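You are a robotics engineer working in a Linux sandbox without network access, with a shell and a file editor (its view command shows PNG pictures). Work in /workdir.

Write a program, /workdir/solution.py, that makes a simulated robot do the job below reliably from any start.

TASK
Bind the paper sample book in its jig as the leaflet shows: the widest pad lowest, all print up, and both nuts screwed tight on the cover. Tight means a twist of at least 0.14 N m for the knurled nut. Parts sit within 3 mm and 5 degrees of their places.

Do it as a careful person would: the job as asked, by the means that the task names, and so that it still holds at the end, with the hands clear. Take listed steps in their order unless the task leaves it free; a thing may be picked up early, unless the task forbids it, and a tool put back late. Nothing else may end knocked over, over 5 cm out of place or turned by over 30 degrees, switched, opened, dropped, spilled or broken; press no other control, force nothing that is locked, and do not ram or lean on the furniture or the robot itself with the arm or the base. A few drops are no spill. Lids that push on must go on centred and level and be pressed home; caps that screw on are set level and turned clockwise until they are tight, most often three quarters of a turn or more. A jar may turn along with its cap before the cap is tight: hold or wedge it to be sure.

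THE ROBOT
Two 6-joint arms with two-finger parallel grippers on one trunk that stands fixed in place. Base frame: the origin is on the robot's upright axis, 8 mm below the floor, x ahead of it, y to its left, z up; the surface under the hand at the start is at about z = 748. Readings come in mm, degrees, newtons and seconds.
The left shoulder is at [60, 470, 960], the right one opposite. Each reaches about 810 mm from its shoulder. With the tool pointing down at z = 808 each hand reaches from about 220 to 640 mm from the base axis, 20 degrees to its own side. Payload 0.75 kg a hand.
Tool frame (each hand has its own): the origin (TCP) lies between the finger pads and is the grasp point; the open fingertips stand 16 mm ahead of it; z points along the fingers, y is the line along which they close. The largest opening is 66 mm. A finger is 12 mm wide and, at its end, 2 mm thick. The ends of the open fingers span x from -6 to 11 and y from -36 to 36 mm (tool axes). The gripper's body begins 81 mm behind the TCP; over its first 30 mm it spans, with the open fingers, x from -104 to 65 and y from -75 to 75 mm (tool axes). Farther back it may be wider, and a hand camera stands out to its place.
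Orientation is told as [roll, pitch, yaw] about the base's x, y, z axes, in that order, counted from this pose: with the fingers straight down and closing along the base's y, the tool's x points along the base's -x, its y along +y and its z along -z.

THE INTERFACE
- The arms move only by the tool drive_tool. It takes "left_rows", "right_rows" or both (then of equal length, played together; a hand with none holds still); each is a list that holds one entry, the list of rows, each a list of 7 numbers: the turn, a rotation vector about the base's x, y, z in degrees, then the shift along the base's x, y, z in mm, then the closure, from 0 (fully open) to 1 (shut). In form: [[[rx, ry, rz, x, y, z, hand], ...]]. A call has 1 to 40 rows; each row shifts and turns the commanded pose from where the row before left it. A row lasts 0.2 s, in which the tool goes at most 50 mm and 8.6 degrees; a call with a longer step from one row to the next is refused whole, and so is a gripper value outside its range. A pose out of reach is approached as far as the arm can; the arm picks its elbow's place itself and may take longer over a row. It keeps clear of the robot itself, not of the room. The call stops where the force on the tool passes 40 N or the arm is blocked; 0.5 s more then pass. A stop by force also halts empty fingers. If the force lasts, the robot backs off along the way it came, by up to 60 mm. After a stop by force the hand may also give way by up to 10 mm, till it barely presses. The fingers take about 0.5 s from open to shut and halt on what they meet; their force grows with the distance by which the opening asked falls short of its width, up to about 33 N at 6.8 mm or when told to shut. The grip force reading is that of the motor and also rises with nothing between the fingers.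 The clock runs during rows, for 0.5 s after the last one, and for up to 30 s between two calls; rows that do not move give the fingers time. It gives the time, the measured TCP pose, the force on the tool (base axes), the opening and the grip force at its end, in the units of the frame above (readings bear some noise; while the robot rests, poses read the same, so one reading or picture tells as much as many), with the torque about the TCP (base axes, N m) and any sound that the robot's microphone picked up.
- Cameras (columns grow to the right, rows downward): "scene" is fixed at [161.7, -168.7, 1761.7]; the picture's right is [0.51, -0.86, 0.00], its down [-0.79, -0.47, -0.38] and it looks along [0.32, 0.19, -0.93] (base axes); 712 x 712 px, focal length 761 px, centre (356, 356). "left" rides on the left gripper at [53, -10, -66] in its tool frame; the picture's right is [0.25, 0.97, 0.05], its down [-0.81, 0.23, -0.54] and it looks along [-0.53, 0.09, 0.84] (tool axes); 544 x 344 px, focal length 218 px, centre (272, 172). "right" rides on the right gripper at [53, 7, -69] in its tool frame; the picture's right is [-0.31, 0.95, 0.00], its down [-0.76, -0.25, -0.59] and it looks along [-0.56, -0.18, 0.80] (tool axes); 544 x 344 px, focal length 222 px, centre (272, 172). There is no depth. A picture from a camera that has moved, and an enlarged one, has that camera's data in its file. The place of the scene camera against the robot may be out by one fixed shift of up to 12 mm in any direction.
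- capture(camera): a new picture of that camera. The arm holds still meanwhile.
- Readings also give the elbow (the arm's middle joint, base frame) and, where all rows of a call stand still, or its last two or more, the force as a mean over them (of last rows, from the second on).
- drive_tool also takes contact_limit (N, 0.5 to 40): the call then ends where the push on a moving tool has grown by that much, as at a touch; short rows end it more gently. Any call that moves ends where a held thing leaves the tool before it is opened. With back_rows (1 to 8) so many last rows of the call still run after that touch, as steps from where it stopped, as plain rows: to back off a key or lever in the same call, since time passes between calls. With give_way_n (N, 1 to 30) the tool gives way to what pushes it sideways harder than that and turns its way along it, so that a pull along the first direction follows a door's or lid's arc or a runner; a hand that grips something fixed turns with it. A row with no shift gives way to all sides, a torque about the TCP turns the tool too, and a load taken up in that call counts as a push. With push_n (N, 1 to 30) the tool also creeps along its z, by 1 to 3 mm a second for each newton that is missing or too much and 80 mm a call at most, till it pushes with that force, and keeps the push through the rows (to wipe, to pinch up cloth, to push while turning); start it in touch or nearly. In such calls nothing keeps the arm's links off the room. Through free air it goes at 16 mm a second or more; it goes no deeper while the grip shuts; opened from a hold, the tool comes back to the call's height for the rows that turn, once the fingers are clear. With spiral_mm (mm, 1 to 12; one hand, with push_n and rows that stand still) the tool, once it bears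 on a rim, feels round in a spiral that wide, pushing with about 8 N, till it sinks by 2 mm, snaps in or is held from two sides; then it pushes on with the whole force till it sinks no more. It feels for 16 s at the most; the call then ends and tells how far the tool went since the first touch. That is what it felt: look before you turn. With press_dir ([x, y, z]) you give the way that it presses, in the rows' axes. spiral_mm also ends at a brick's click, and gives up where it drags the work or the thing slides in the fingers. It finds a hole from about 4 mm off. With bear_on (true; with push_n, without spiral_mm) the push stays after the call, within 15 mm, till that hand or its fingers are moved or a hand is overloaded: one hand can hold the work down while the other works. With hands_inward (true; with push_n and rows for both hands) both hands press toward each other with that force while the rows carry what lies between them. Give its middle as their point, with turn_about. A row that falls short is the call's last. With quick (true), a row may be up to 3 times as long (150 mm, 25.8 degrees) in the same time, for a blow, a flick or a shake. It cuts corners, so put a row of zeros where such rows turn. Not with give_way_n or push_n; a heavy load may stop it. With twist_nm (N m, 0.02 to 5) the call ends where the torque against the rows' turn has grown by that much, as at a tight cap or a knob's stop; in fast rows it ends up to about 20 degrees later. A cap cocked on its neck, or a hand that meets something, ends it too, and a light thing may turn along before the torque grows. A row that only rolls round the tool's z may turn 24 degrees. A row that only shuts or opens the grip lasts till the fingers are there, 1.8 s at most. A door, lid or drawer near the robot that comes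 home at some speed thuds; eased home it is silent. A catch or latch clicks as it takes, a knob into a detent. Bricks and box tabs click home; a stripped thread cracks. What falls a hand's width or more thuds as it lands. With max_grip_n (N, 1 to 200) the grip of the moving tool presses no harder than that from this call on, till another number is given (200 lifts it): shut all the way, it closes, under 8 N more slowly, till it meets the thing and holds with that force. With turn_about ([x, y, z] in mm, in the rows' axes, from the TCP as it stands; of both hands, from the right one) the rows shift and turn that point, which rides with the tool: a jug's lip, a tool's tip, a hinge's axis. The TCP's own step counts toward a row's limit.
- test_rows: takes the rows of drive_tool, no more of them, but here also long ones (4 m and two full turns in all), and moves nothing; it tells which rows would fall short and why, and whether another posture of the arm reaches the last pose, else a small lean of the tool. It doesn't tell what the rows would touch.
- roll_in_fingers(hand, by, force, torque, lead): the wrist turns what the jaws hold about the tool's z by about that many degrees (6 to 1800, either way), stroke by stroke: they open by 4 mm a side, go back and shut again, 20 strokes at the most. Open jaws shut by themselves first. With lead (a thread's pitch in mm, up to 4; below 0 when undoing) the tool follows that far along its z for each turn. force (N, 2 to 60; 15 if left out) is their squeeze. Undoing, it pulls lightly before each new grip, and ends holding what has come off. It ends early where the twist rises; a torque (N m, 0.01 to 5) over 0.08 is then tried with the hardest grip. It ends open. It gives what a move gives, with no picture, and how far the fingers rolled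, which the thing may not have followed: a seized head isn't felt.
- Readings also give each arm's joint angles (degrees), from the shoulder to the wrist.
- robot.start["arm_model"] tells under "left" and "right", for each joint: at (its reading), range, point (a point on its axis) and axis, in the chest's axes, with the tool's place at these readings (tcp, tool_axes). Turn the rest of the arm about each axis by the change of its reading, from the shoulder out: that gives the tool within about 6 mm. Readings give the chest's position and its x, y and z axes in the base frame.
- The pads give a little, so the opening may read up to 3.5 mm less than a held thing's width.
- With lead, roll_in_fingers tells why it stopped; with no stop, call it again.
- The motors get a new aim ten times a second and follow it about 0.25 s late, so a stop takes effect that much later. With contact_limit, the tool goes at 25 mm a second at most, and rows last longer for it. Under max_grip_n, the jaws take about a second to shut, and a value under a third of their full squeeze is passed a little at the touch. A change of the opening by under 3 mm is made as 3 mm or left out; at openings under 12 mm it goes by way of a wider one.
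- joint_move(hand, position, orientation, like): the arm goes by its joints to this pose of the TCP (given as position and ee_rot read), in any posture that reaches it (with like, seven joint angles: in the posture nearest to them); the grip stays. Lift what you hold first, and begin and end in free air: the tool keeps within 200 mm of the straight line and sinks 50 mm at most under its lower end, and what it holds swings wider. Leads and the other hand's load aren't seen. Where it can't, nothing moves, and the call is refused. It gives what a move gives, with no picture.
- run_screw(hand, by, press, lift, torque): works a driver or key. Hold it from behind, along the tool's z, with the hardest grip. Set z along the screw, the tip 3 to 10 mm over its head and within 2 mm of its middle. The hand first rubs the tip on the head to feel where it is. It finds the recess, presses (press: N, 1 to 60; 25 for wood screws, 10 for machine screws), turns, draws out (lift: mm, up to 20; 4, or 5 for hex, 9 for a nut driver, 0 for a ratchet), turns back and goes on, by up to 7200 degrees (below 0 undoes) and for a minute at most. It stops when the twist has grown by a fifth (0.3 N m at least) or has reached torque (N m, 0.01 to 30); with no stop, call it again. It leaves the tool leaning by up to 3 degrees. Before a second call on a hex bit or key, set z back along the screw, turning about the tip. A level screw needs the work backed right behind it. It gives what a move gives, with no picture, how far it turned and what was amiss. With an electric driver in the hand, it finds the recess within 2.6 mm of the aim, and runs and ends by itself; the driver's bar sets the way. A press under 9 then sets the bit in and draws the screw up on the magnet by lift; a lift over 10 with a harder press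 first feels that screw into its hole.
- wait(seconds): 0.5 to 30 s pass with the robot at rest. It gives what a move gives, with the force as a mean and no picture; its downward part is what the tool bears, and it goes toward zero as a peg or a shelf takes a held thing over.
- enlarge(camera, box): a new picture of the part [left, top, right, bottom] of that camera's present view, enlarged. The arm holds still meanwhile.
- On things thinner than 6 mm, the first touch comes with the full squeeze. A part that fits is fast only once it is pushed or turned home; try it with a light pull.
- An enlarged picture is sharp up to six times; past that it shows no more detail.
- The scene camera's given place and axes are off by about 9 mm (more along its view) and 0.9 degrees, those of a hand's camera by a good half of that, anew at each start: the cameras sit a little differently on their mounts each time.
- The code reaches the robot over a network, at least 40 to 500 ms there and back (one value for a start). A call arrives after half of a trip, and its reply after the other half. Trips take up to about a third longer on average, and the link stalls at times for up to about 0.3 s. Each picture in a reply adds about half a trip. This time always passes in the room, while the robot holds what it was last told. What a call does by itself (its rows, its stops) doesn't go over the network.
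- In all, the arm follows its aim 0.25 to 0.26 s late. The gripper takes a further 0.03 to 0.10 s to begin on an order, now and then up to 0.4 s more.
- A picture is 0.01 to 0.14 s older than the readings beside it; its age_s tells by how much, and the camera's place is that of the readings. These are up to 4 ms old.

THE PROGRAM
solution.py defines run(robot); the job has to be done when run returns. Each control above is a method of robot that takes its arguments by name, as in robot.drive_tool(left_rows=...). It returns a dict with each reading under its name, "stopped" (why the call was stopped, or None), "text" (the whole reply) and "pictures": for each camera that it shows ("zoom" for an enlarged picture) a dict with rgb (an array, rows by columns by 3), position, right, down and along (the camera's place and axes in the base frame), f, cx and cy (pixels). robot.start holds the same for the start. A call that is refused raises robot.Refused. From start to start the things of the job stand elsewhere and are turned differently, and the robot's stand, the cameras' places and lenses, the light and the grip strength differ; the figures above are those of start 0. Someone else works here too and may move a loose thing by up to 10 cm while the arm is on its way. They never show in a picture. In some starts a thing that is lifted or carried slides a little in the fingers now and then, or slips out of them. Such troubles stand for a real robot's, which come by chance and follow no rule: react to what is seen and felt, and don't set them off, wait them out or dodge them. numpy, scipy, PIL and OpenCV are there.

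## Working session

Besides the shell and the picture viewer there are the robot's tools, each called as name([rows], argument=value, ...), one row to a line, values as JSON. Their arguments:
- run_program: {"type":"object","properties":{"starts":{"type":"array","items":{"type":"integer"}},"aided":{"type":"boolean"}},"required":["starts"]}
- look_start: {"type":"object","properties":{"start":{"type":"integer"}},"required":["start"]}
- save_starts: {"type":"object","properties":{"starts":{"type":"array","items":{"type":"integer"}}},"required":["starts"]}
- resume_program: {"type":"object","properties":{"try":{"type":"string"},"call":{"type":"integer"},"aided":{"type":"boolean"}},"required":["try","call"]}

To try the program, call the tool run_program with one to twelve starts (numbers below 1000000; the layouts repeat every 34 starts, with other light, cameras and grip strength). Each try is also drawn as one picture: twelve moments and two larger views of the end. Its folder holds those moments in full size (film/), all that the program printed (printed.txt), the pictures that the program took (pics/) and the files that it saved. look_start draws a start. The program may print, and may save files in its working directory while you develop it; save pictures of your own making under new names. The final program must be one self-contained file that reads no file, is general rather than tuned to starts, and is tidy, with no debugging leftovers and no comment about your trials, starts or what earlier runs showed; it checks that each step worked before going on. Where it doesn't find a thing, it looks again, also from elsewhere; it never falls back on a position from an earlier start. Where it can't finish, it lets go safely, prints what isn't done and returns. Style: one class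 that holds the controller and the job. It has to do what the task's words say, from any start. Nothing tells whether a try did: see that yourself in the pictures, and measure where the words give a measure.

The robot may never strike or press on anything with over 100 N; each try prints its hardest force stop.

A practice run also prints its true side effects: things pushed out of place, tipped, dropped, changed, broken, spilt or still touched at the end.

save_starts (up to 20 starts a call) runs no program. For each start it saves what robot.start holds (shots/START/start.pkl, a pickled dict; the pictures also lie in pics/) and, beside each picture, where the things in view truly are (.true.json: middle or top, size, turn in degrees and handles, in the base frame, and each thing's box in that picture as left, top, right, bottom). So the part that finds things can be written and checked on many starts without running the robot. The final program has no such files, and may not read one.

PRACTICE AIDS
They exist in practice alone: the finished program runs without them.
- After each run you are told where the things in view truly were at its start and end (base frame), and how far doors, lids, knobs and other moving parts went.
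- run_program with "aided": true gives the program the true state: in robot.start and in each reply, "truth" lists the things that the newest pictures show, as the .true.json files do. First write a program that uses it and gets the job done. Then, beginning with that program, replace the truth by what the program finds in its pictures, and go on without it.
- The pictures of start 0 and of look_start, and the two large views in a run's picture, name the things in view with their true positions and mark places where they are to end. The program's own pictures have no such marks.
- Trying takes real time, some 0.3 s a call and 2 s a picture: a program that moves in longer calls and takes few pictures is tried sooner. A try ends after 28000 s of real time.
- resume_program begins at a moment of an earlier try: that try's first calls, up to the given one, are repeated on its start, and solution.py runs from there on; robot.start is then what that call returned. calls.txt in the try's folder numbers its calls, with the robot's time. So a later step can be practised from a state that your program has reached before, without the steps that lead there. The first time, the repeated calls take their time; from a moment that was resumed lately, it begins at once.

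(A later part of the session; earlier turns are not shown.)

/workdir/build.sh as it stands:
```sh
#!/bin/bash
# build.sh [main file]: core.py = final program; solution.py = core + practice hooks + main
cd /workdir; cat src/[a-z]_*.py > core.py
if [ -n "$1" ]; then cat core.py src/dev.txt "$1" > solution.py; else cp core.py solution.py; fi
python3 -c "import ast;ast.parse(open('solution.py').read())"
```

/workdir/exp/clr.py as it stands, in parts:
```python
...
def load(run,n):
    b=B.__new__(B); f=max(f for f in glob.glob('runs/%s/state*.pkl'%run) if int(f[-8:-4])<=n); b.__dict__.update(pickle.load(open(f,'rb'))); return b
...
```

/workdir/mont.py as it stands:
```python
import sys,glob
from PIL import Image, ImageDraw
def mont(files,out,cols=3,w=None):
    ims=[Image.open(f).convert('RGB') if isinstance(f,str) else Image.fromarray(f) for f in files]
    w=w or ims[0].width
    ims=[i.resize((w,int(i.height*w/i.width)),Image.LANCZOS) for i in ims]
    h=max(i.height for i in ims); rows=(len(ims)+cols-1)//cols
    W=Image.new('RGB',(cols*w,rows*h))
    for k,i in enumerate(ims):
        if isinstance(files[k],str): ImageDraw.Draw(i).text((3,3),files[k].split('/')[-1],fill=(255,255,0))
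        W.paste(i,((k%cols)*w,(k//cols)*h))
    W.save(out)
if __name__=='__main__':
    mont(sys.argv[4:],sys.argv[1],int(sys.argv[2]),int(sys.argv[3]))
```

run_program(starts=[324,325,326,327,328,329,330,331,332,333,334,335], aided=false)

```text
start 324: the program ran to its end; ended at 2128 s after 1365 calls; force stops 0; side effects: none; picture: runs/056_start324/film.png
truly, at the start (base frame, mm): sample pad middle [474.0, -384.0, 759.0], turned 102.0 degrees; sample pad middle [362.0, -41.0, 765.0], turned -79.0 degrees; sample pad middle [407.0, 337.0, 763.0], turned 51.0 degrees; sample pad middle [320.0, -231.0, 753.0], turned 59.0 degrees; front cover middle [449.0, 184.0, 761.0], turned 62.0 degrees; knurled nut middle [340.0, -80.0, 755.0], turned -155.0 degrees; knurled nut middle [390.0, -46.0, 755.0], turned -108.0 degrees; paper rest middle [464.0, 243.0, 754.0], turned -106.0 degrees; back board middle [463.0, -39.0, 783.0], turned -95.0 degrees; paper rest middle [422.0, -315.0, 754.0], turned -129.0 degrees; leaflet middle [716.0, -65.0, 882.0], turned -96.0 degrees
truly, at the end (base frame, mm): sample pad middle [462.0, -39.0, 765.0], turned -95.0 degrees; sample pad middle [466.0, -39.0, 775.0], turned -95.0 degrees; sample pad middle [468.0, -39.0, 784.0], turned -95.0 degrees; sample pad middle [471.0, -39.0, 794.0], turned -95.0 degrees; front cover middle [474.0, -39.0, 801.0], turned -95.0 degrees; knurled nut middle [474.0, -93.0, 810.0], turned -61.0 degrees; knurled nut middle [484.0, 14.0, 810.0], turned -39.0 degrees; dinosaur skull middle [346.0, -593.0, 779.0], turned -115.0 degrees; neck frill middle [386.0, -655.0, 796.0], turned -115.0 degrees; small leg frame middle [442.0, -681.0, 811.0], turned -115.0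 degrees; rocket fin middle [334.0, 654.0, 776.0], turned -111.0 degrees; rocket fin middle [380.0, 636.0, 776.0], turned -111.0 degrees; horn piece middle [302.0, -687.0, 784.0], turned -115.0 degrees; rocket fin middle [288.0, 673.0, 776.0], turned -111.0 degrees; fin holder middle [311.0, 663.0, 754.0], turned -111.0 degrees; large leg frame middle [499.0, -708.0, 817.0], turned -115.0 degrees
The right nut sits on the cover and bears 0.33 N m.
The left nut sits on the cover and bears 0.37 N m.
The book is bound and both nuts are tight.

start 325: the program ran to its end; ended at 2491 s after 1554 calls; force stops 0; side effects: none; picture: runs/056_start325/film.png
truly, at the start (base frame, mm): sample pad middle [443.0, -136.0, 760.0], turned 2.0 degrees; sample pad middle [343.0, 328.0, 752.0], turned -59.0 degrees; sample pad middle [508.0, 294.0, 762.0], turned -156.0 degrees; sample pad middle [482.0, -320.0, 760.0], turned -75.0 degrees; front cover middle [360.0, 51.0, 749.0], turned 104.0 degrees; knurled nut middle [558.0, -262.0, 754.0], turned -126.0 degrees; knurled nut middle [584.0, -129.0, 754.0], turned 171.0 degrees; paper rest middle [478.0, 266.0, 753.0], turned -103.0 degrees; paper rest middle [439.0, -215.0, 753.0], turned -88.0 degrees; back board middle [494.0, 32.0, 783.0], turned -88.0 degrees; leaflet middle [738.0, 78.0, 881.0], turned -89.0 degrees
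truly, at the end (base frame, mm): sample pad middle [494.0, 32.0, 764.0], turned -88.0 degrees; sample pad middle [497.0, 32.0, 773.0], turned -88.0 degrees; sample pad middle [500.0, 32.0, 783.0], turned -88.0 degrees; sample pad middle [503.0, 32.0, 793.0], turned -88.0 degrees; front cover middle [505.0, 33.0, 800.0], turned -88.0 degrees; knurled nut middle [513.0, -22.0, 809.0], turned 84.0 degrees; knurled nut middle [509.0, 87.0, 809.0], turned 35.0 degrees; dinosaur skull middle [399.0, -579.0, 775.0], turned -92.0 degrees; neck frill middle [456.0, -618.0, 791.0], turned -92.0 degrees; small leg frame middle [514.0, -619.0, 805.0], turned -92.0 degrees; horn piece middle [396.0, -676.0, 780.0], turned -92.0 degrees; rocket fin middle [284.0, 685.0, 774.0], turned -88.0 degrees; rocket fin middle [334.0, 687.0, 774.0], turned -88.0 degrees; rocket fin middle [235.0, 683.0, 774.0], turned -88.0 degrees; rocket fin middle [384.0, 689.0, 774.0], turned -88.0 degrees; fin holder middle [309.0, 686.0, 753.0], turned -88.0 degrees
The right nut sits on the cover and bears 0.23 N m.
The left nut sits on the cover and bears 0.17 N m.
The book is bound and both nuts are tight.

start 326: the program ran to its end; ended at 2155 s after 1354 calls; force stops 0; side effects: none; picture: runs/056_start326/film.png
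truly, at the start (base frame, mm): sample pad middle [468.0, -277.0, 750.0], turned -168.0 degrees; sample pad middle [442.0, 217.0, 760.0], turned 146.0 degrees; sample pad middle [639.0, 238.0, 750.0], turned 161.0 degrees; sample pad middle [404.0, -431.0, 750.0], turned -14.0 degrees; front cover middle [551.0, 66.0, 756.0], turned -90.0 degrees; knurled nut middle [330.0, -32.0, 752.0], turned -24.0 degrees; knurled nut middle [381.0, -28.0, 752.0], turned -54.0 degrees; paper rest middle [372.0, -267.0, 752.0], turned -97.0 degrees; back board middle [452.0, -49.0, 779.0], turned -97.0 degrees; paper rest middle [466.0, 181.0, 752.0], turned -102.0 degrees; leaflet middle [692.0, -129.0, 889.0], turned -96.0 degrees
truly, at the end (base frame, mm): sample pad middle [452.0, -49.0, 762.0], turned -97.0 degrees; sample pad middle [455.0, -49.0, 771.0], turned -98.0 degrees; sample pad middle [458.0, -50.0, 780.0], turned -98.0 degrees; sample pad middle [460.0, -50.0, 789.0], turned -97.0 degrees; front cover middle [463.0, -50.0, 796.0], turned -97.0 degrees; knurled nut middle [461.0, -102.0, 804.0], turned 60.0 degrees; knurled nut middle [474.0, 0.0, 804.0], turned 174.0 degrees; dinosaur skull middle [352.0, -596.0, 774.0], turned -151.0 degrees; neck frill middle [348.0, -663.0, 789.0], turned -151.0 degrees; horn piece middle [270.0, -642.0, 778.0], turned -151.0 degrees; rocket fin middle [357.0, 631.0, 773.0], turned -111.0 degrees; small leg frame middle [376.0, -712.0, 803.0], turned -151.0 degrees; rocket fin middle [403.0, 614.0, 773.0], turned -111.0 degrees; rocket fin middle [448.0, 596.0, 773.0], turned -111.0 degrees; fin holder middle [425.0, 605.0, 752.0], turned -111.0 degrees; large leg frame middle [403.0, -762.0, 808.0], turned -151.0 degrees
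A move of the left arm fell short: stopped in row 7 (left hand): the held thing left the tool; the commanded pose is now the measured one.
The right nut sits on the cover and bears 0.24 N m.
The left nut sits on the cover and bears 0.29 N m.
The book is bound and both nuts are tight.

start 327: the program ran to its end; ended at 1760 s after 1171 calls; force stops 0; side effects: none; picture: runs/056_start327/film.png
truly, at the start (base frame, mm): sample pad middle [474.0, -235.0, 752.0], turned -85.0 degrees; sample pad middle [321.0, 404.0, 755.0], turned -104.0 degrees; sample pad middle [491.0, 434.0, 745.0], turned -13.0 degrees; sample pad middle [293.0, 42.0, 745.0], turned 72.0 degrees; front cover middle [360.0, 354.0, 753.0], turned -102.0 degrees; knurled nut middle [501.0, 186.0, 747.0], turned -94.0 degrees; knurled nut middle [620.0, -190.0, 747.0], turned 77.0 degrees; paper rest middle [361.0, 315.0, 746.0], turned -89.0 degrees; back board middle [416.0, 77.0, 775.0], turned -88.0 degrees; paper rest middle [375.0, -224.0, 746.0], turned -169.0 degrees; leaflet middle [669.0, 36.0, 867.0], turned -92.0 degrees
truly, at the end (base frame, mm): sample pad middle [416.0, 77.0, 756.0], turned -88.0 degrees; sample pad middle [419.0, 77.0, 766.0], turned -88.0 degrees; sample pad middle [421.0, 78.0, 776.0], turned -89.0 degrees; sample pad middle [424.0, 78.0, 785.0], turned -89.0 degrees; front cover middle [427.0, 77.0, 792.0], turned -88.0 degrees; knurled nut middle [431.0, 131.0, 801.0], turned -113.0 degrees; knurled nut middle [434.0, 25.0, 801.0], turned -82.0 degrees; dinosaur skull middle [327.0, -563.0, 770.0], turned -88.0 degrees; small leg frame middle [450.0, -597.0, 801.0], turned -88.0 degrees; neck frill middle [389.0, -599.0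, 787.0], turned -88.0 degrees; large leg frame middle [511.0, -595.0, 807.0], turned -88.0 degrees; horn piece middle [331.0, -664.0, 775.0], turned -88.0 degrees; leg holder middle [420.0, -598.0, 748.0], turned -88.0 degrees; paper rest middle [361.0, 315.0, 746.0], turned -89.0 degrees; rocket fin middle [167.0, 727.0, 768.0], turned -50.0 degrees; rocket fin middle [205.0, 759.0, 768.0], turned -50.0 degrees
The right nut sits on the cover and bears 0.30 N m.
The left nut sits on the cover and bears 0.33 N m.
The book is bound and both nuts are tight.

start 328: the program ran to its end; ended at 2223 s after 1518 calls; force stops 0; side effects: none; picture: runs/056_start328/film.png
truly, at the start (base frame, mm): sample pad middle [564.0, -291.0, 759.0], turned -41.0 degrees; sample pad middle [356.0, 352.0, 760.0], turned 79.0 degrees; sample pad middle [546.0, 278.0, 760.0], turned -104.0 degrees; sample pad middle [331.0, -37.0, 747.0], turned 99.0 degrees; front cover middle [458.0, 302.0, 754.0], turned -88.0 degrees; knurled nut middle [327.0, 151.0, 749.0], turned 125.0 degrees; knurled nut middle [382.0, -59.0, 749.0], turned -41.0 degrees; back board middle [454.0, 59.0, 776.0], turned -94.0 degrees; paper rest middle [459.0, 327.0, 749.0], turned -113.0 degrees; paper rest middle [526.0, -199.0, 749.0], turned -126.0 degrees
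truly, at the end (base frame, mm): sample pad middle [454.0, 60.0, 758.0], turned -94.0 degrees; sample pad middle [457.0, 59.0, 767.0], turned -94.0 degrees; sample pad middle [459.0, 59.0, 777.0], turned -94.0 degrees; sample pad middle [463.0, 60.0, 786.0], turned -94.0 degrees; front cover middle [465.0, 59.0, 792.0], turned -94.0 degrees; knurled nut middle [474.0, 110.0, 801.0], turned -3.0 degrees; knurled nut middle [467.0, 8.0, 801.0], turned -78.0 degrees; neck frill middle [395.0, -576.0, 792.0], turned -113.0 degrees; dinosaur skull middle [351.0, -513.0, 774.0], turned -113.0 degrees; small leg frame middle [455.0, -601.0, 808.0], turned -113.0 degrees; large leg frame middle [515.0, -626.0, 814.0], turned -113.0 degrees; horn piece middle [291.0, -674.0, 773.0], turned -94.0 degrees; leg holder middle [425.0, -589.0, 751.0], turned -113.0 degrees; paper rest middle [459.0, 327.0, 749.0], turned -113.0 degrees
The right nut sits on the cover and bears 0.27 N m.
The left nut sits on the cover and bears 0.23 N m.
The book is bound and both nuts are tight.

start 329: the program ran to its end; ended at 2027 s after 1262 calls; force stops 0; side effects: none; picture: runs/056_start329/film.png
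truly, at the start (base frame, mm): sample pad middle [371.0, -169.0, 752.0], turned 3.0 degrees; sample pad middle [332.0, 324.0, 760.0], turned 126.0 degrees; sample pad middle [353.0, 51.0, 749.0], turned -51.0 degrees; sample pad middle [556.0, -152.0, 749.0], turned -109.0 degrees; front cover middle [412.0, 392.0, 757.0], turned 129.0 degrees; knurled nut middle [319.0, -18.0, 751.0], turned -114.0 degrees; knurled nut middle [585.0, 135.0, 751.0], turned -121.0 degrees; back board middle [468.0, 37.0, 778.0], turned -87.0 degrees; paper rest middle [412.0, -195.0, 750.0], turned -91.0 degrees; paper rest middle [422.0, 334.0, 750.0], turned -71.0 degrees; leaflet middle [721.0, 51.0, 887.0], turned -87.0 degrees; rocket fin middle [362.0, 657.0, 773.0], turned -99.0 degrees; rocket fin middle [311.0, 665.0, 773.0], turned -99.0 degrees
truly, at the end (base frame, mm): sample pad middle [468.0, 37.0, 760.0], turned -88.0 degrees; sample pad middle [470.0, 38.0, 770.0], turned -88.0 degrees; sample pad middle [473.0, 37.0, 779.0], turned -87.0 degrees; sample pad middle [476.0, 38.0, 788.0], turned -87.0 degrees; front cover middle [479.0, 38.0, 795.0], turned -87.0 degrees; knurled nut middle [486.0, -14.0, 803.0], turned -124.0 degrees; knurled nut middle [481.0, 90.0, 803.0], turned -89.0 degrees; rocket fin middle [311.0, 665.0, 773.0], turned -99.0 degrees; rocket fin middle [362.0, 657.0, 773.0], turned -99.0 degrees; rocket fin middle [261.0, 674.0, 773.0], turned -99.0 degrees; dinosaur skull middle [427.0, -658.0, 776.0], turned -47.0 degrees; rocket fin middle [211.0, 682.0, 773.0], turned -99.0 degrees; fin holder middle [286.0, 669.0, 750.0], turned -99.0 degrees; small leg frame middle [548.0, -598.0, 809.0], turned -47.0 degrees; neck frill middle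 [501.0, -643.0, 794.0], turned -47.0 degrees; large leg frame middle [595.0, -554.0, 815.0], turned -47.0 degrees
The right nut sits on the cover and bears 0.30 N m.
The left nut sits on the cover and bears 0.24 N m.
The book is bound and both nuts are tight.

start 330: the program ran to its end; ended at 2714 s after 1442 calls; force stops 0; side effects: none; picture: runs/056_start330/film.png
truly, at the start (base frame, mm): sample pad middle [465.0, -296.0, 751.0], turned 110.0 degrees; sample pad middle [428.0, 282.0, 752.0], turned 73.0 degrees; sample pad middle [622.0, 298.0, 739.0], turned 115.0 degrees; sample pad middle [619.0, -404.0, 739.0], turned -78.0 degrees; front cover middle [528.0, 128.0, 750.0], turned 147.0 degrees; knurled nut middle [580.0, -190.0, 741.0], turned 76.0 degrees; knurled nut middle [567.0, -37.0, 741.0], turned 21.0 degrees; paper rest middle [467.0, 210.0, 741.0], turned -105.0 degrees; back board middle [472.0, -44.0, 768.0], turned -94.0 degrees; paper rest middle [440.0, -285.0, 741.0], turned -83.0 degrees
truly, at the end (base frame, mm): sample pad middle [472.0, -44.0, 751.0], turned -95.0 degrees; sample pad middle [475.0, -44.0, 760.0], turned -95.0 degrees; sample pad middle [478.0, -44.0, 769.0], turned -95.0 degrees; sample pad middle [480.0, -44.0, 778.0], turned -94.0 degrees; front cover middle [483.0, -44.0, 785.0], turned -94.0 degrees; knurled nut middle [483.0, -96.0, 793.0], turned 165.0 degrees; knurled nut middle [492.0, 6.0, 793.0], turned 53.0 degrees; rocket fin middle [372.0, 659.0, 763.0], turned -78.0 degrees; fin holder middle [298.0, 642.0, 741.0], turned -78.0 degrees; dinosaur skull middle [296.0, -705.0, 762.0], turned -101.0 degrees; small leg frame middle [398.0, -762.0, 791.0], turned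 -101.0 degrees; neck frill middle [344.0, -751.0, 778.0], turned -101.0 degrees; large leg frame middle [453.0, -773.0, 796.0], turned -101.0 degrees
The right nut sits on the cover and bears 0.33 N m.
The left nut sits on the cover and bears 0.29 N m.
The book is bound and both nuts are tight.

start 331: the program ran to its end; ended at 2150 s after 1343 calls; force stops 0; side effects: none; picture: runs/056_start331/film.png
truly, at the start (base frame, mm): sample pad middle [450.0, -162.0, 757.0], turned 8.0 degrees; sample pad middle [472.0, 278.0, 759.0], turned -150.0 degrees; sample pad middle [353.0, 8.0, 747.0], turned -53.0 degrees; sample pad middle [590.0, -309.0, 747.0], turned 134.0 degrees; front cover middle [303.0, 237.0, 744.0], turned -98.0 degrees; knurled nut middle [536.0, -25.0, 749.0], turned 170.0 degrees; knurled nut middle [561.0, 85.0, 749.0], turned 159.0 degrees; paper rest middle [488.0, 252.0, 748.0], turned -116.0 degrees; back board middle [466.0, -23.0, 776.0], turned -92.0 degrees; paper rest middle [407.0, -293.0, 748.0], turned -132.0 degrees; leaflet middle [720.0, -34.0, 867.0], turned -92.0 degrees
truly, at the end (base frame, mm): sample pad middle [466.0, -23.0, 758.0], turned -93.0 degrees; sample pad middle [469.0, -23.0, 768.0], turned -93.0 degrees; sample pad middle [472.0, -23.0, 777.0], turned -93.0 degrees; sample pad middle [474.0, -22.0, 786.0], turned -93.0 degrees; front cover middle [477.0, -23.0, 793.0], turned -93.0 degrees; knurled nut middle [479.0, -75.0, 801.0], turned -48.0 degrees; knurled nut middle [484.0, 28.0, 801.0], turned -76.0 degrees; small leg frame middle [437.0, -648.0, 802.0], turned -75.0 degrees; neck frill middle [379.0, -662.0, 788.0], turned -75.0 degrees; dinosaur skull middle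 [313.0, -641.0, 771.0], turned -75.0 degrees; large leg frame middle [494.0, -633.0, 807.0], turned -75.0 degrees; leg holder middle [408.0, -655.0, 750.0], turned -75.0 degrees; horn piece middle [338.0, -736.0, 776.0], turned -75.0 degrees; paper rest middle [407.0, -293.0, 748.0], turned -132.0 degrees
A move of the right arm fell short: stopped in row 6 (right hand): the held thing left the tool; the commanded pose is now the measured one.
The right nut sits on the cover and bears 0.24 N m.
The left nut sits on the cover and bears 0.35 N m.
The book is bound and both nuts are tight.

start 332: the program ran to its end; ended at 2280 s after 1318 calls; force stops 0; side effects: none; picture: runs/056_start332/film.png
truly, at the start (base frame, mm): sample pad middle [419.0, -314.0, 747.0], turned 82.0 degrees; sample pad middle [330.0, 32.0, 736.0], turned -68.0 degrees; sample pad middle [586.0, 304.0, 745.0], turned 150.0 degrees; sample pad middle [298.0, -196.0, 747.0], turned -59.0 degrees; front cover middle [381.0, 275.0, 736.0], turned 156.0 degrees; knurled nut middle [537.0, -61.0, 738.0], turned -77.0 degrees; knurled nut middle [679.0, -261.0, 738.0], turned 134.0 degrees; paper rest middle [422.0, 281.0, 737.0], turned -97.0 degrees; back board middle [451.0, -10.0, 765.0], turned -92.0 degrees; paper rest middle [366.0, -255.0, 737.0], turned -89.0 degrees; leaflet middle [698.0, -2.0, 864.0], turned -87.0 degrees
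truly, at the end (base frame, mm): sample pad middle [451.0, -10.0, 747.0], turned -92.0 degrees; sample pad middle [454.0, -10.0, 757.0], turned -92.0 degrees; sample pad middle [457.0, -10.0, 766.0], turned -92.0 degrees; sample pad middle [460.0, -10.0, 776.0], turned -92.0 degrees; front cover middle [462.0, -10.0, 782.0], turned -92.0 degrees; knurled nut middle [470.0, 42.0, 791.0], turned 48.0 degrees; knurled nut middle [466.0, -63.0, 791.0], turned -39.0 degrees; dinosaur skull middle [400.0, -554.0, 760.0], turned -125.0 degrees; horn piece middle [345.0, -633.0, 765.0], turned -125.0 degrees; neck frill middle [427.0, -617.0, 776.0], turned -125.0 degrees; rocket fin middle [330.0, 642.0, 760.0], turned -102.0 degrees; rocket fin middle [279.0, 652.0, 760.0], turned -102.0 degrees; rocket fin middle [381.0, 631.0, 760.0], turned -102.0 degrees; small leg frame middle [475.0, -650.0, 790.0], turned -125.0 degrees; rocket fin middle [431.0, 620.0, 760.0], turned -102.0 degrees; fin holder middle [355.0, 636.0, 737.0], turned -102.0 degrees
The right nut sits on the cover and bears 0.25 N m.
The left nut sits on the cover and bears 0.27 N m.
The book is bound and both nuts are tight.

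start 333: the program ran to its end; ended at 2215 s after 1385 calls; force stops 0; side effects: none; picture: runs/056_start333/film.png
truly, at the start (base frame, mm): sample pad middle [333.0, -390.0, 754.0], turned 161.0 degrees; sample pad middle [632.0, 185.0, 741.0], turned -111.0 degrees; sample pad middle [517.0, -211.0, 741.0], turned -92.0 degrees; sample pad middle [496.0, -417.0, 741.0], turned -99.0 degrees; front cover middle [391.0, 226.0, 744.0], turned 137.0 degrees; knurled nut middle [299.0, -97.0, 742.0], turned -37.0 degrees; knurled nut middle [533.0, -81.0, 742.0], turned 162.0 degrees; paper rest middle [336.0, -336.0, 742.0], turned 81.0 degrees; paper rest middle [414.0, 110.0, 742.0], turned -94.0 degrees; back board middle [428.0, -84.0, 770.0], turned -95.0 degrees; leaflet middle [676.0, -129.0, 864.0], turned -96.0 degrees
truly, at the end (base frame, mm): sample pad middle [428.0, -84.0, 752.0], turned -96.0 degrees; sample pad middle [431.0, -84.0, 761.0], turned -96.0 degrees; sample pad middle [434.0, -84.0, 771.0], turned -96.0 degrees; sample pad middle [436.0, -84.0, 780.0], turned -96.0 degrees; front cover middle [439.0, -84.0, 786.0], turned -96.0 degrees; knurled nut middle [449.0, -34.0, 795.0], turned 47.0 degrees; knurled nut middle [439.0, -137.0, 795.0], turned 14.0 degrees; large leg frame middle [458.0, -646.0, 804.0], turned -45.0 degrees; small leg frame middle [414.0, -690.0, 799.0], turned -45.0 degrees; neck frill middle [370.0, -734.0, 784.0], turned -45.0 degrees; paper rest middle [336.0, -336.0, 742.0], turned 81.0 degrees; dinosaur skull middle [298.0, -750.0, 766.0], turned -45.0 degrees; leg holder middle [392.0, -712.0, 744.0], turned -45.0 degrees
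The right nut sits on the cover and bears 0.21 N m.
The left nut sits on the cover and bears 0.19 N m.
The book is bound and both nuts are tight.

start 334: the program ran to its end; ended at 1342 s after 789 calls; force stops 0; side effects: none; picture: runs/056_start334/film.png
truly, at the start (base frame, mm): sample pad middle [385.0, -240.0, 758.0], turned 124.0 degrees; sample pad middle [348.0, -34.0, 746.0], turned -75.0 degrees; sample pad middle [318.0, 158.0, 756.0], turned -87.0 degrees; sample pad middle [584.0, -380.0, 746.0], turned -89.0 degrees; front cover middle [491.0, 221.0, 756.0], turned -38.0 degrees; knurled nut middle [714.0, -249.0, 748.0], turned 166.0 degrees; knurled nut middle [575.0, 2.0, 748.0], turned 125.0 degrees; paper rest middle [431.0, -234.0, 747.0], turned -87.0 degrees; back board middle [469.0, 15.0, 776.0], turned -89.0 degrees; paper rest middle [444.0, 247.0, 748.0], turned -88.0 degrees
truly, at the end (base frame, mm): sample pad middle [463.0, 20.0, 761.0], turned -84.0 degrees; sample pad middle [466.0, 20.0, 771.0], turned -84.0 degrees; sample pad middle [469.0, 20.0, 780.0], turned -84.0 degrees; sample pad middle [472.0, 21.0, 790.0], turned -84.0 degrees; front cover middle [475.0, 21.0, 797.0], turned -84.0 degrees; knurled nut middle [714.0, -249.0, 748.0], turned 166.0 degrees; knurled nut middle [617.0, -146.0, 752.0], turned 91.0 degrees; dinosaur skull middle [405.0, -602.0, 773.0], turned -124.0 degrees; rocket fin middle [257.0, 668.0, 768.0], turned -64.0 degrees; rocket fin middle [301.0, 689.0, 768.0], turned -64.0 degrees; horn piece middle [346.0, -691.0, 778.0], turned -124.0 degrees; neck frill middle [436.0, -672.0, 791.0], turned -124.0 degrees; rocket fin middle [345.0, 710.0, 768.0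], turned -64.0 degrees; small leg frame middle [490.0, -707.0, 806.0], turned -124.0 degrees; fin holder middle [323.0, 699.0, 747.0], turned -64.0 degrees; rocket fin middle [389.0, 731.0, 768.0], turned -64.0 degrees
Stopped: the nut was not found. Not done: fastening the left nut, fastening the right nut, trying both nuts.

start 335: the program ran to its end; ended at 2273 s after 1390 calls; force stops 0; side effects: none; picture: runs/056_start335/film.png
truly, at the start (base frame, mm): sample pad middle [478.0, -275.0, 764.0], turned -66.0 degrees; sample pad middle [377.0, 312.0, 764.0], turned -103.0 degrees; sample pad middle [578.0, 159.0, 765.0], turned -112.0 degrees; sample pad middle [341.0, -63.0, 752.0], turned -12.0 degrees; front cover middle [482.0, 224.0, 762.0], turned -89.0 degrees; knurled nut middle [581.0, -171.0, 754.0], turned 19.0 degrees; knurled nut middle [525.0, -157.0, 754.0], turned 58.0 degrees; paper rest middle [417.0, -245.0, 753.0], turned -98.0 degrees; back board middle [492.0, -7.0, 783.0], turned -93.0 degrees; dinosaur skull middle [409.0, -526.0, 777.0], turned -141.0 degrees; paper rest middle [473.0, 246.0, 754.0], turned -100.0 degrees; leaflet middle [729.0, 3.0, 874.0], turned -94.0 degrees; horn piece middle [332.0, -588.0, 782.0], turned -141.0 degrees; neck frill middle [417.0, -596.0, 793.0], turned -141.0 degrees
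truly, at the end (base frame, mm): sample pad middle [492.0, -8.0, 764.0], turned -93.0 degrees; sample pad middle [495.0, -7.0, 774.0], turned -93.0 degrees; sample pad middle [498.0, -7.0, 784.0], turned -93.0 degrees; sample pad middle [500.0, -7.0, 794.0], turned -93.0 degrees; front cover middle [503.0, -7.0, 801.0], turned -93.0 degrees; knurled nut middle [506.0, -63.0, 810.0], turned 135.0 degrees; knurled nut middle [512.0, 46.0, 810.0], turned 76.0 degrees; horn piece middle [332.0, -588.0, 782.0], turned -141.0 degrees; neck frill middle [417.0, -596.0, 793.0], turned -141.0 degrees; dinosaur skull middle [409.0, -526.0, 777.0], turned -141.0 degrees; small leg frame middle [454.0, -642.0, 807.0], turned -141.0 degrees; large leg frame middle [491.0, -688.0, 813.0], turned -141.0 degrees; leg holder middle [435.0, -619.0, 755.0], turned -141.0 degrees
The right nut sits on the cover and bears 0.29 N m.
The left nut sits on the cover and bears 0.34 N m.
The book is bound and both nuts are tight.
```

```bash
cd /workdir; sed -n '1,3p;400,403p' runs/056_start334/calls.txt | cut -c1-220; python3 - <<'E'
import glob,json
F=sorted(glob.glob('runs/056_start334/pics/*.json'),key=lambda f:int(f.split('/')[-1].split('_')[0]))
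print(len(F)); print(json.load(open(F[50])).keys())
for i,f in enumerate(F):
    if i>len(F)-215 and i<len(F)-60: print(f.split('/')[-1][:-8],*[round(v) for v in json.load(open(f))['position']],end='; ')
E
```

```text
1 5.0 s drive_tool
2 8.3 s drive_tool
3 8.4 s capture
400 634.2 s drive_tool
401 634.3 s enlarge
402 634.5 s enlarge
403 636.5 s drive_tool
306
dict_keys(['position', 'right', 'down', 'along', 'f', 'cx', 'cy', 'age_s'])
264_z 482 8 931; 274_z 482 8 903; 277_z 482 9 896; 280_z 482 9 887; 285_z 484 8 878; 289_z 484 9 869; 295_z 486 20 985; 296_z 486 20 985; 298_z 564 97 967; 299_z 564 97 967; 301_l 332 156 998; 302_z 332 156 998; 304_z 422 163 921; 308_z 333 115 900; 310_z 335 114 874; 319_z 333 118 887; 320_l 333 118 887; 322_z 462 -36 937; 323_z 462 -36 937; 325_z 486 -13 932; 336_z 487 -13 903; 339_z 487 -15 894; 342_z 486 -20 886; 347_z 487 -21 880; 353_z 488 19 985; 354_z 488 19 985; 356_z 564 96 966; 357_z 564 96 966; 360_ri 519 -374 988; 361_z 519 -374 988; 363_z 632 -347 930; 367_z 574 -459 849; 369_z 573 -460 821; 378_z 574 -459 835; 379_ri 574 -459 835; 381_z 420 -116 879; 382_z 420 -116 879; 384_z 468 -68 878; 396_z 469 -67 851; 399_z 469 -66 848; 406_z 469 -67 841; 411_z 468 -68 833; 417_z 452 -93 949; 418_z 452 -93 949; 420_z 417 11 980; 421_z 417 11 980; 425_l 444 256 994; 426_z 444 256 994; 428_z 550 224 938; 432_z 424 262 876; 434_z 423 263 849; 442_z 422 264 865; 443_l 422 264 865; 445_z 434 132 905; 446_z 434 132 905; 448_z 471 96 898; 458_z 471 95 870; 464_z 472 95 864; 469_z 418 65 962; 470_z 418 65 962; 473_z 527 59 981; 474_z 527 59 981; 476_l 434 348 1000; 477_z 434 348 1000; 479_z 428 250 924; 483_z 399 336 894; 485_z 400 336 866; 494_z 399 338 880; 496_z 511 51 929; 506_z 512 49 894; 508_l 512 50 919; 511_z 488 74 918; 513_z 511 75 925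; 524_z 513 75 899; 529_z 515 78 914; 546_z 533 71 889; 551_z 525 72 913; 564_z 525 70 890; 569_z 522 45 918; 578_z 526 48 890; 580_l 525 49 916; 582_z 513 83 916; 584_z 524 73 922; 601_z 525 73 890; 606_z 477 32 982; 607_z 477 32 982; 609_z 399 -53 965; 610_z 399 -53 965; 613_l 565 202 997; 614_z 565 202 997; 616_z 499 136 925; 618_l 561 201 997; 619_z 561 201 997; 621_z 500 136 923; 623_l 561 200 996; 624_z 561 200 996; 626_z 500 137 922; 630_ri 450 -209 986; 631_z 450 -209 986; 634_z 503 -117 933; 636_ri 502 -162 984; 637_z 502 -162 984; 639_z 562 -230 907; 641_ri 500 -166 985; 642_z 500 -166 985; 644_z 564 -230 906; 646_ri 357 -175 986; 647_z 357 -175 986; 649_z 417 -240 908; 651_ri 355 -176 985; 652_z 355 -176 985; 654_z 418 -239 908; 656_ri 355 -175 984; 657_z 355 -175 984; 660_z 417 -240 909; 662_ri 504 -278 986; 663_z 504 -278 986; 665_z 443 -214 919; 667_ri 506 -282 986; 668_z 506 -282 986; 670_z 445 -215 917; 672_ri 508 -282 985; 673_z 508 -282 985; 675_z 446 -214 919; 677_ri 377 -121 1080; 679_ri 215 -118 1085; 681_ri 213 -323 1091; 683_ri 443 -363 1089; 686_ri 514 -372 1087; 689_l 375 122 1098; 691_l 214 117 1099; 693_l 212 316 1101; 695_l 446 360 1097; 697_l 517 370 1097; 699_l 339 177 994; 700_z 339 177 994; 702_z 270 180 932; 704_l 253 181 983; 705_z 253 181 983; 707_z 352 212 945; 709_l 317 179 993; 710_z 317 179 993; 712_z 394 244 922; 716_ri 452 -209 986; 717_z 452 -209 986; 719_z 504 -117 933; 721_ri 503 -163 983; 722_z 503 -163 983; 724_z 562 -232 906; 726_ri 502 -167 985; 727_z 502 -167 985; 729_z 564 -231 906; 732_l 525 242 1004; 733_z 525 242 1004; 
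```

View /workdir/runs/056_start334/film.png

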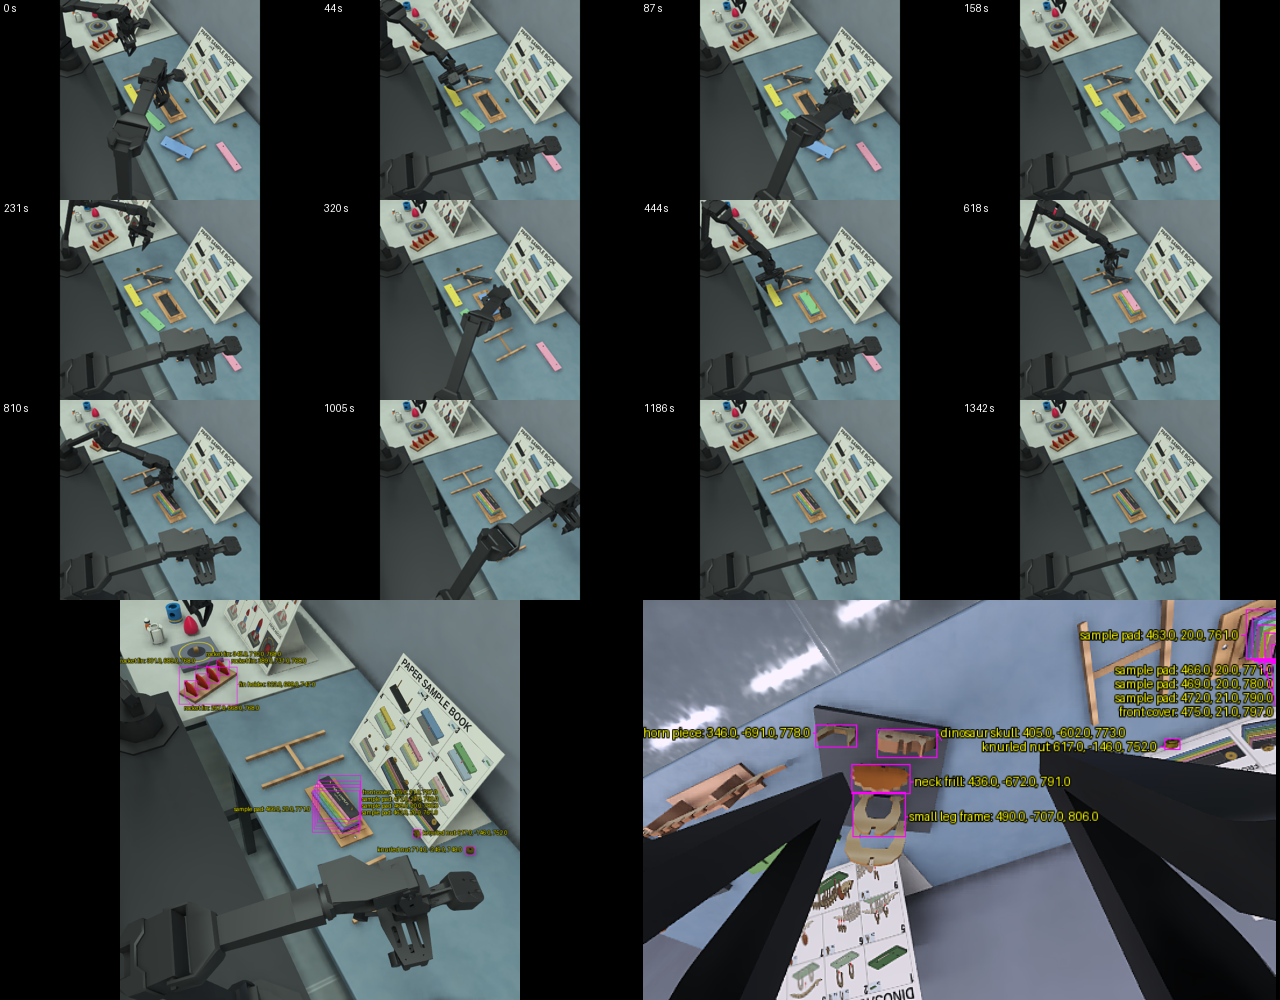

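```bash
cd /workdir; d=runs/056_start334/pics; python3 mont.py pics/a.png 6 290 $(for n in 469 474 494 506 508 511 513 524 529 546 551 564 569 578 580 582 584 601 606 607 609 610 613 630; do ls $d/${n}_*.png; done)
```

```text
(no output)
```

View /workdir/pics/a.png

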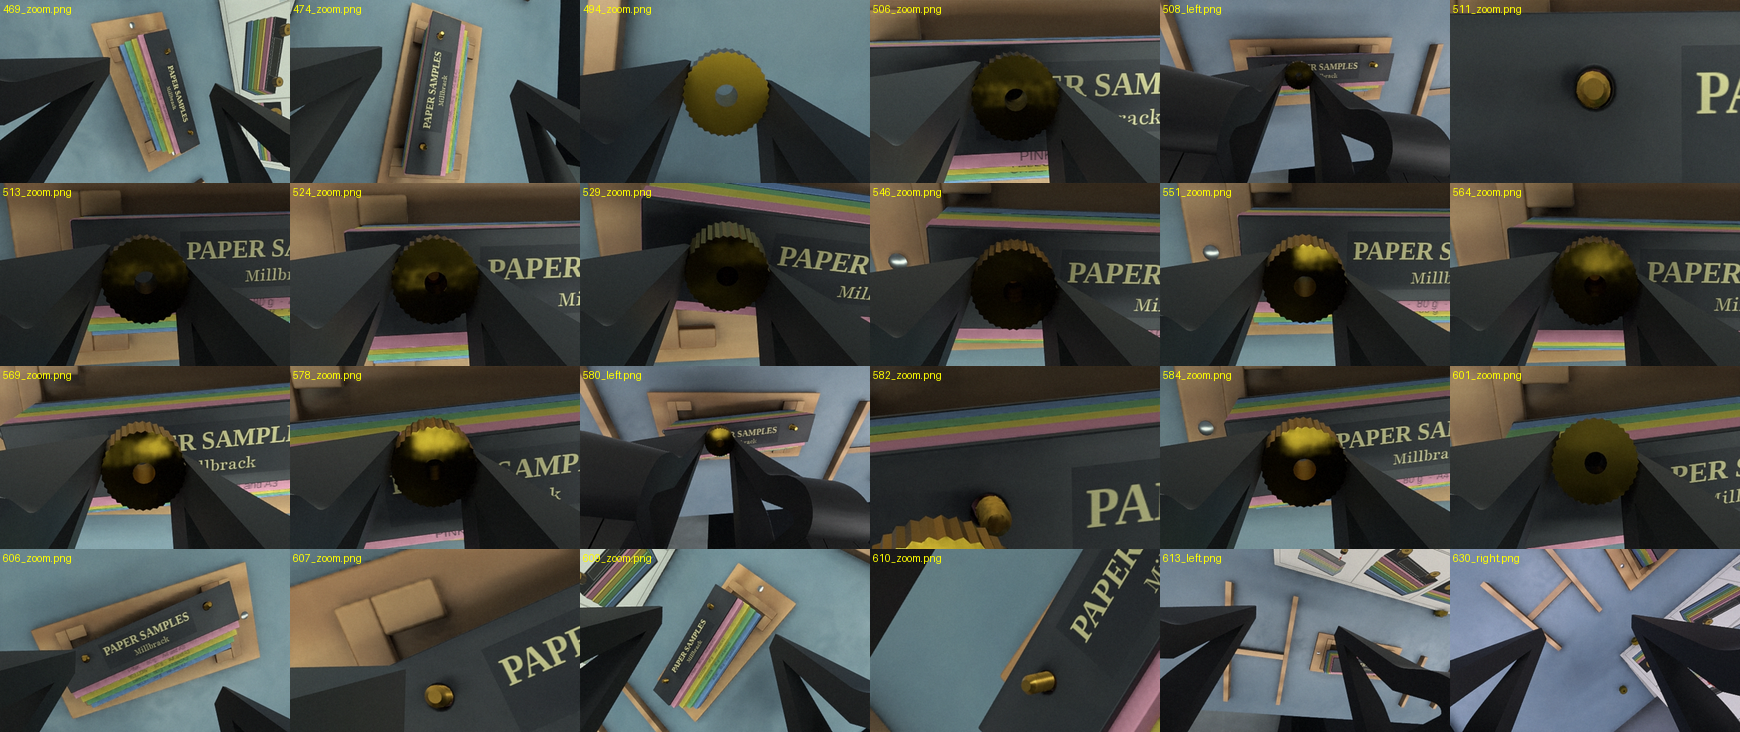

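```bash
cd /workdir; cat exp/full.py; ./build.sh exp/full.py
```

```text
def main(b): b.bind()
```

run_program(starts=[334], aided=true)

```text
start 334: the program ran to its end; ended at 1968 s after 1085 calls; force stops 0; side effects: none; picture: runs/057_start334/film.png
truly, at the start (base frame, mm): sample pad middle [385.0, -240.0, 758.0], turned 124.0 degrees; sample pad middle [348.0, -34.0, 746.0], turned -75.0 degrees; sample pad middle [318.0, 158.0, 756.0], turned -87.0 degrees; sample pad middle [584.0, -380.0, 746.0], turned -89.0 degrees; front cover middle [491.0, 221.0, 756.0], turned -38.0 degrees; knurled nut middle [714.0, -249.0, 748.0], turned 166.0 degrees; knurled nut middle [575.0, 2.0, 748.0], turned 125.0 degrees; paper rest middle [431.0, -234.0, 747.0], turned -87.0 degrees; back board middle [469.0, 15.0, 776.0], turned -89.0 degrees; paper rest middle [444.0, 247.0, 748.0], turned -88.0 degrees
truly, at the end (base frame, mm): sample pad middle [468.0, 15.0, 758.0], turned -89.0 degrees; sample pad middle [472.0, 15.0, 767.0], turned -89.0 degrees; sample pad middle [475.0, 15.0, 777.0], turned -89.0 degrees; sample pad middle [477.0, 15.0, 787.0], turned -89.0 degrees; front cover middle [480.0, 16.0, 793.0], turned -89.0 degrees; knurled nut middle [714.0, -249.0, 748.0], turned 166.0 degrees; knurled nut middle [484.0, 69.0, 802.0], turned -67.0 degrees; dinosaur skull middle [405.0, -602.0, 773.0], turned -124.0 degrees; rocket fin middle [257.0, 668.0, 768.0], turned -64.0 degrees; horn piece middle [346.0, -691.0, 778.0], turned -124.0 degrees; neck frill middle [436.0, -672.0, 791.0], turned -124.0 degrees; rocket fin middle [301.0, 689.0, 768.0], turned -64.0 degrees; rocket fin middle [345.0, 710.0, 768.0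], turned -64.0 degrees; small leg frame middle [490.0, -707.0, 806.0], turned -124.0 degrees; fin holder middle [323.0, 699.0, 747.0], turned -64.0 degrees; rocket fin middle [389.0, 731.0, 768.0], turned -64.0 degrees
Stopped: the nut was not found. Not done: fastening the right nut, trying both nuts.
```

```bash
cd /workdir; grep -a -E "survey|brass \[|NUT|jig \[" runs/057_start334/log.txt | cut -c1-170 | head -30; ls runs/057_start334/map*; cp $(ls runs/057_start334/map* | head -1) pics/a.png; ls -d runs/*start28 runs/*start62 runs/*start96 runs/*start130 runs/*start198 runs/*start232 runs/*start300 2>/dev/null
```

```text
[81 176s] survey; leaflet (array([622.8 ,  28.  , 738.76,   0.  ,   0.  , -88.65]), np.float64(432.1196304751414))
    brass [(0.93, [576.0, 8.0]), (0.54, [504.0, -166.0]), (0.47, [564.0, 198.0]), (0.46, [368.0, -292.0])]
[86 188s] NUT (array([574.99,   8.47, 744.43]), 'tilt 2') [([714.0, -249.0, 748.0], 0), ([575.0, 2.0, 748.0], 0)]
[86 188s] PLAN brass [574.81   8.41 737.71  -0.58   1.5    0.  ] left lean 35 e 0 flip 0 cost 1.22 direct
[115 238s] NUT (array([401.72, 274.82, 745.88]), 'tilt 0') [([714.0, -249.0, 748.0], 0), ([405.0, 270.0, 748.0], 0)]
[115 238s] jig [469.36  19.91 746.44   0.     0.   -88.46] len 153.65 table 738.8
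[448 708s] NUT (array([401.84, 274.07, 745.96]), 'tilt 1') [([714.0, -249.0, 748.0], 0), ([405.0, 270.0, 748.0], 0)]
[448 708s] PLAN brass [401.8  273.97 739.23  -0.83   0.32   0.  ] left lean 15 e 0 flip 0 cost 0.09 direct
[500 782s] SEAT brass [ 0.23  1.17  4.58 -1.2  -0.5   0.02]
[592 972s] SEAT brass [-0.49  1.21  2.82  0.21 -0.83 -0.  ]
[705 1173s] SEAT brass [ 0.33  0.83  0.14 -0.6   0.04  0.  ]
[788 1302s] SEAT brass [-0.56  0.74 -0.22 -1.37  0.9   0.  ]
[872 1436s] NUT None [([714.0, -249.0, 748.0], 0), ([484.0, 69.0, 802.0], 0)]
[887 1471s] NUT None [([714.0, -249.0, 748.0], 0), ([484.0, 69.0, 802.0], 0)]
[902 1505s] NUT None [([714.0, -249.0, 748.0], 0), ([484.0, 69.0, 802.0], 0)]
[918 1546s] NUT None [([714.0, -249.0, 748.0], 0), ([484.0, 69.0, 802.0], 0)]
[939 1593s] survey; leaflet (array([622.8 ,  28.  , 738.76,   0.  ,   0.  , -88.65]), np.float64(432.1196304751414))
    brass [(0.54, [504.0, -168.0]), (0.51, [340.0, 184.0]), (0.5, [564.0, 198.0]), (0.47, [368.0, -292.0])]
[954 1627s] NUT None [([714.0, -249.0, 748.0], 0), ([484.0, 69.0, 802.0], 0)]
[970 1670s] NUT None [([714.0, -249.0, 748.0], 0), ([484.0, 69.0, 802.0], 0)]
[985 1705s] NUT None [([714.0, -249.0, 748.0], 0), ([484.0, 69.0, 802.0], 0)]
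[1001 1748s] NUT None [([714.0, -249.0, 748.0], 0), ([484.0, 69.0, 802.0], 0)]
[1022 1794s] survey; leaflet (array([622.8 ,  28.  , 738.76,   0.  ,   0.  , -88.65]), np.float64(432.1196304751414))
    brass [(0.56, [504.0, -168.0]), (0.49, [320.0, 184.0]), (0.49, [564.0, 198.0]), (0.49, [320.0, 306.0])]
[1038 1834s] NUT None [([714.0, -249.0, 748.0], 0), ([484.0, 69.0, 802.0], 0)]
[1054 1879s] NUT None [([714.0, -249.0, 748.0], 0), ([484.0, 69.0, 802.0], 0)]
[1069 1916s] NUT None [([714.0, -249.0, 748.0], 0), ([484.0, 69.0, 802.0], 0)]
[1084 1956s] NUT None [([714.0, -249.0, 748.0], 0), ([484.0, 69.0, 802.0], 0)]
runs/057_start334/map0081.png
runs/057_start334/map0939.png
runs/057_start334/map1022.png
runs/037_start28
runs/041_start28
runs/050_start300
```

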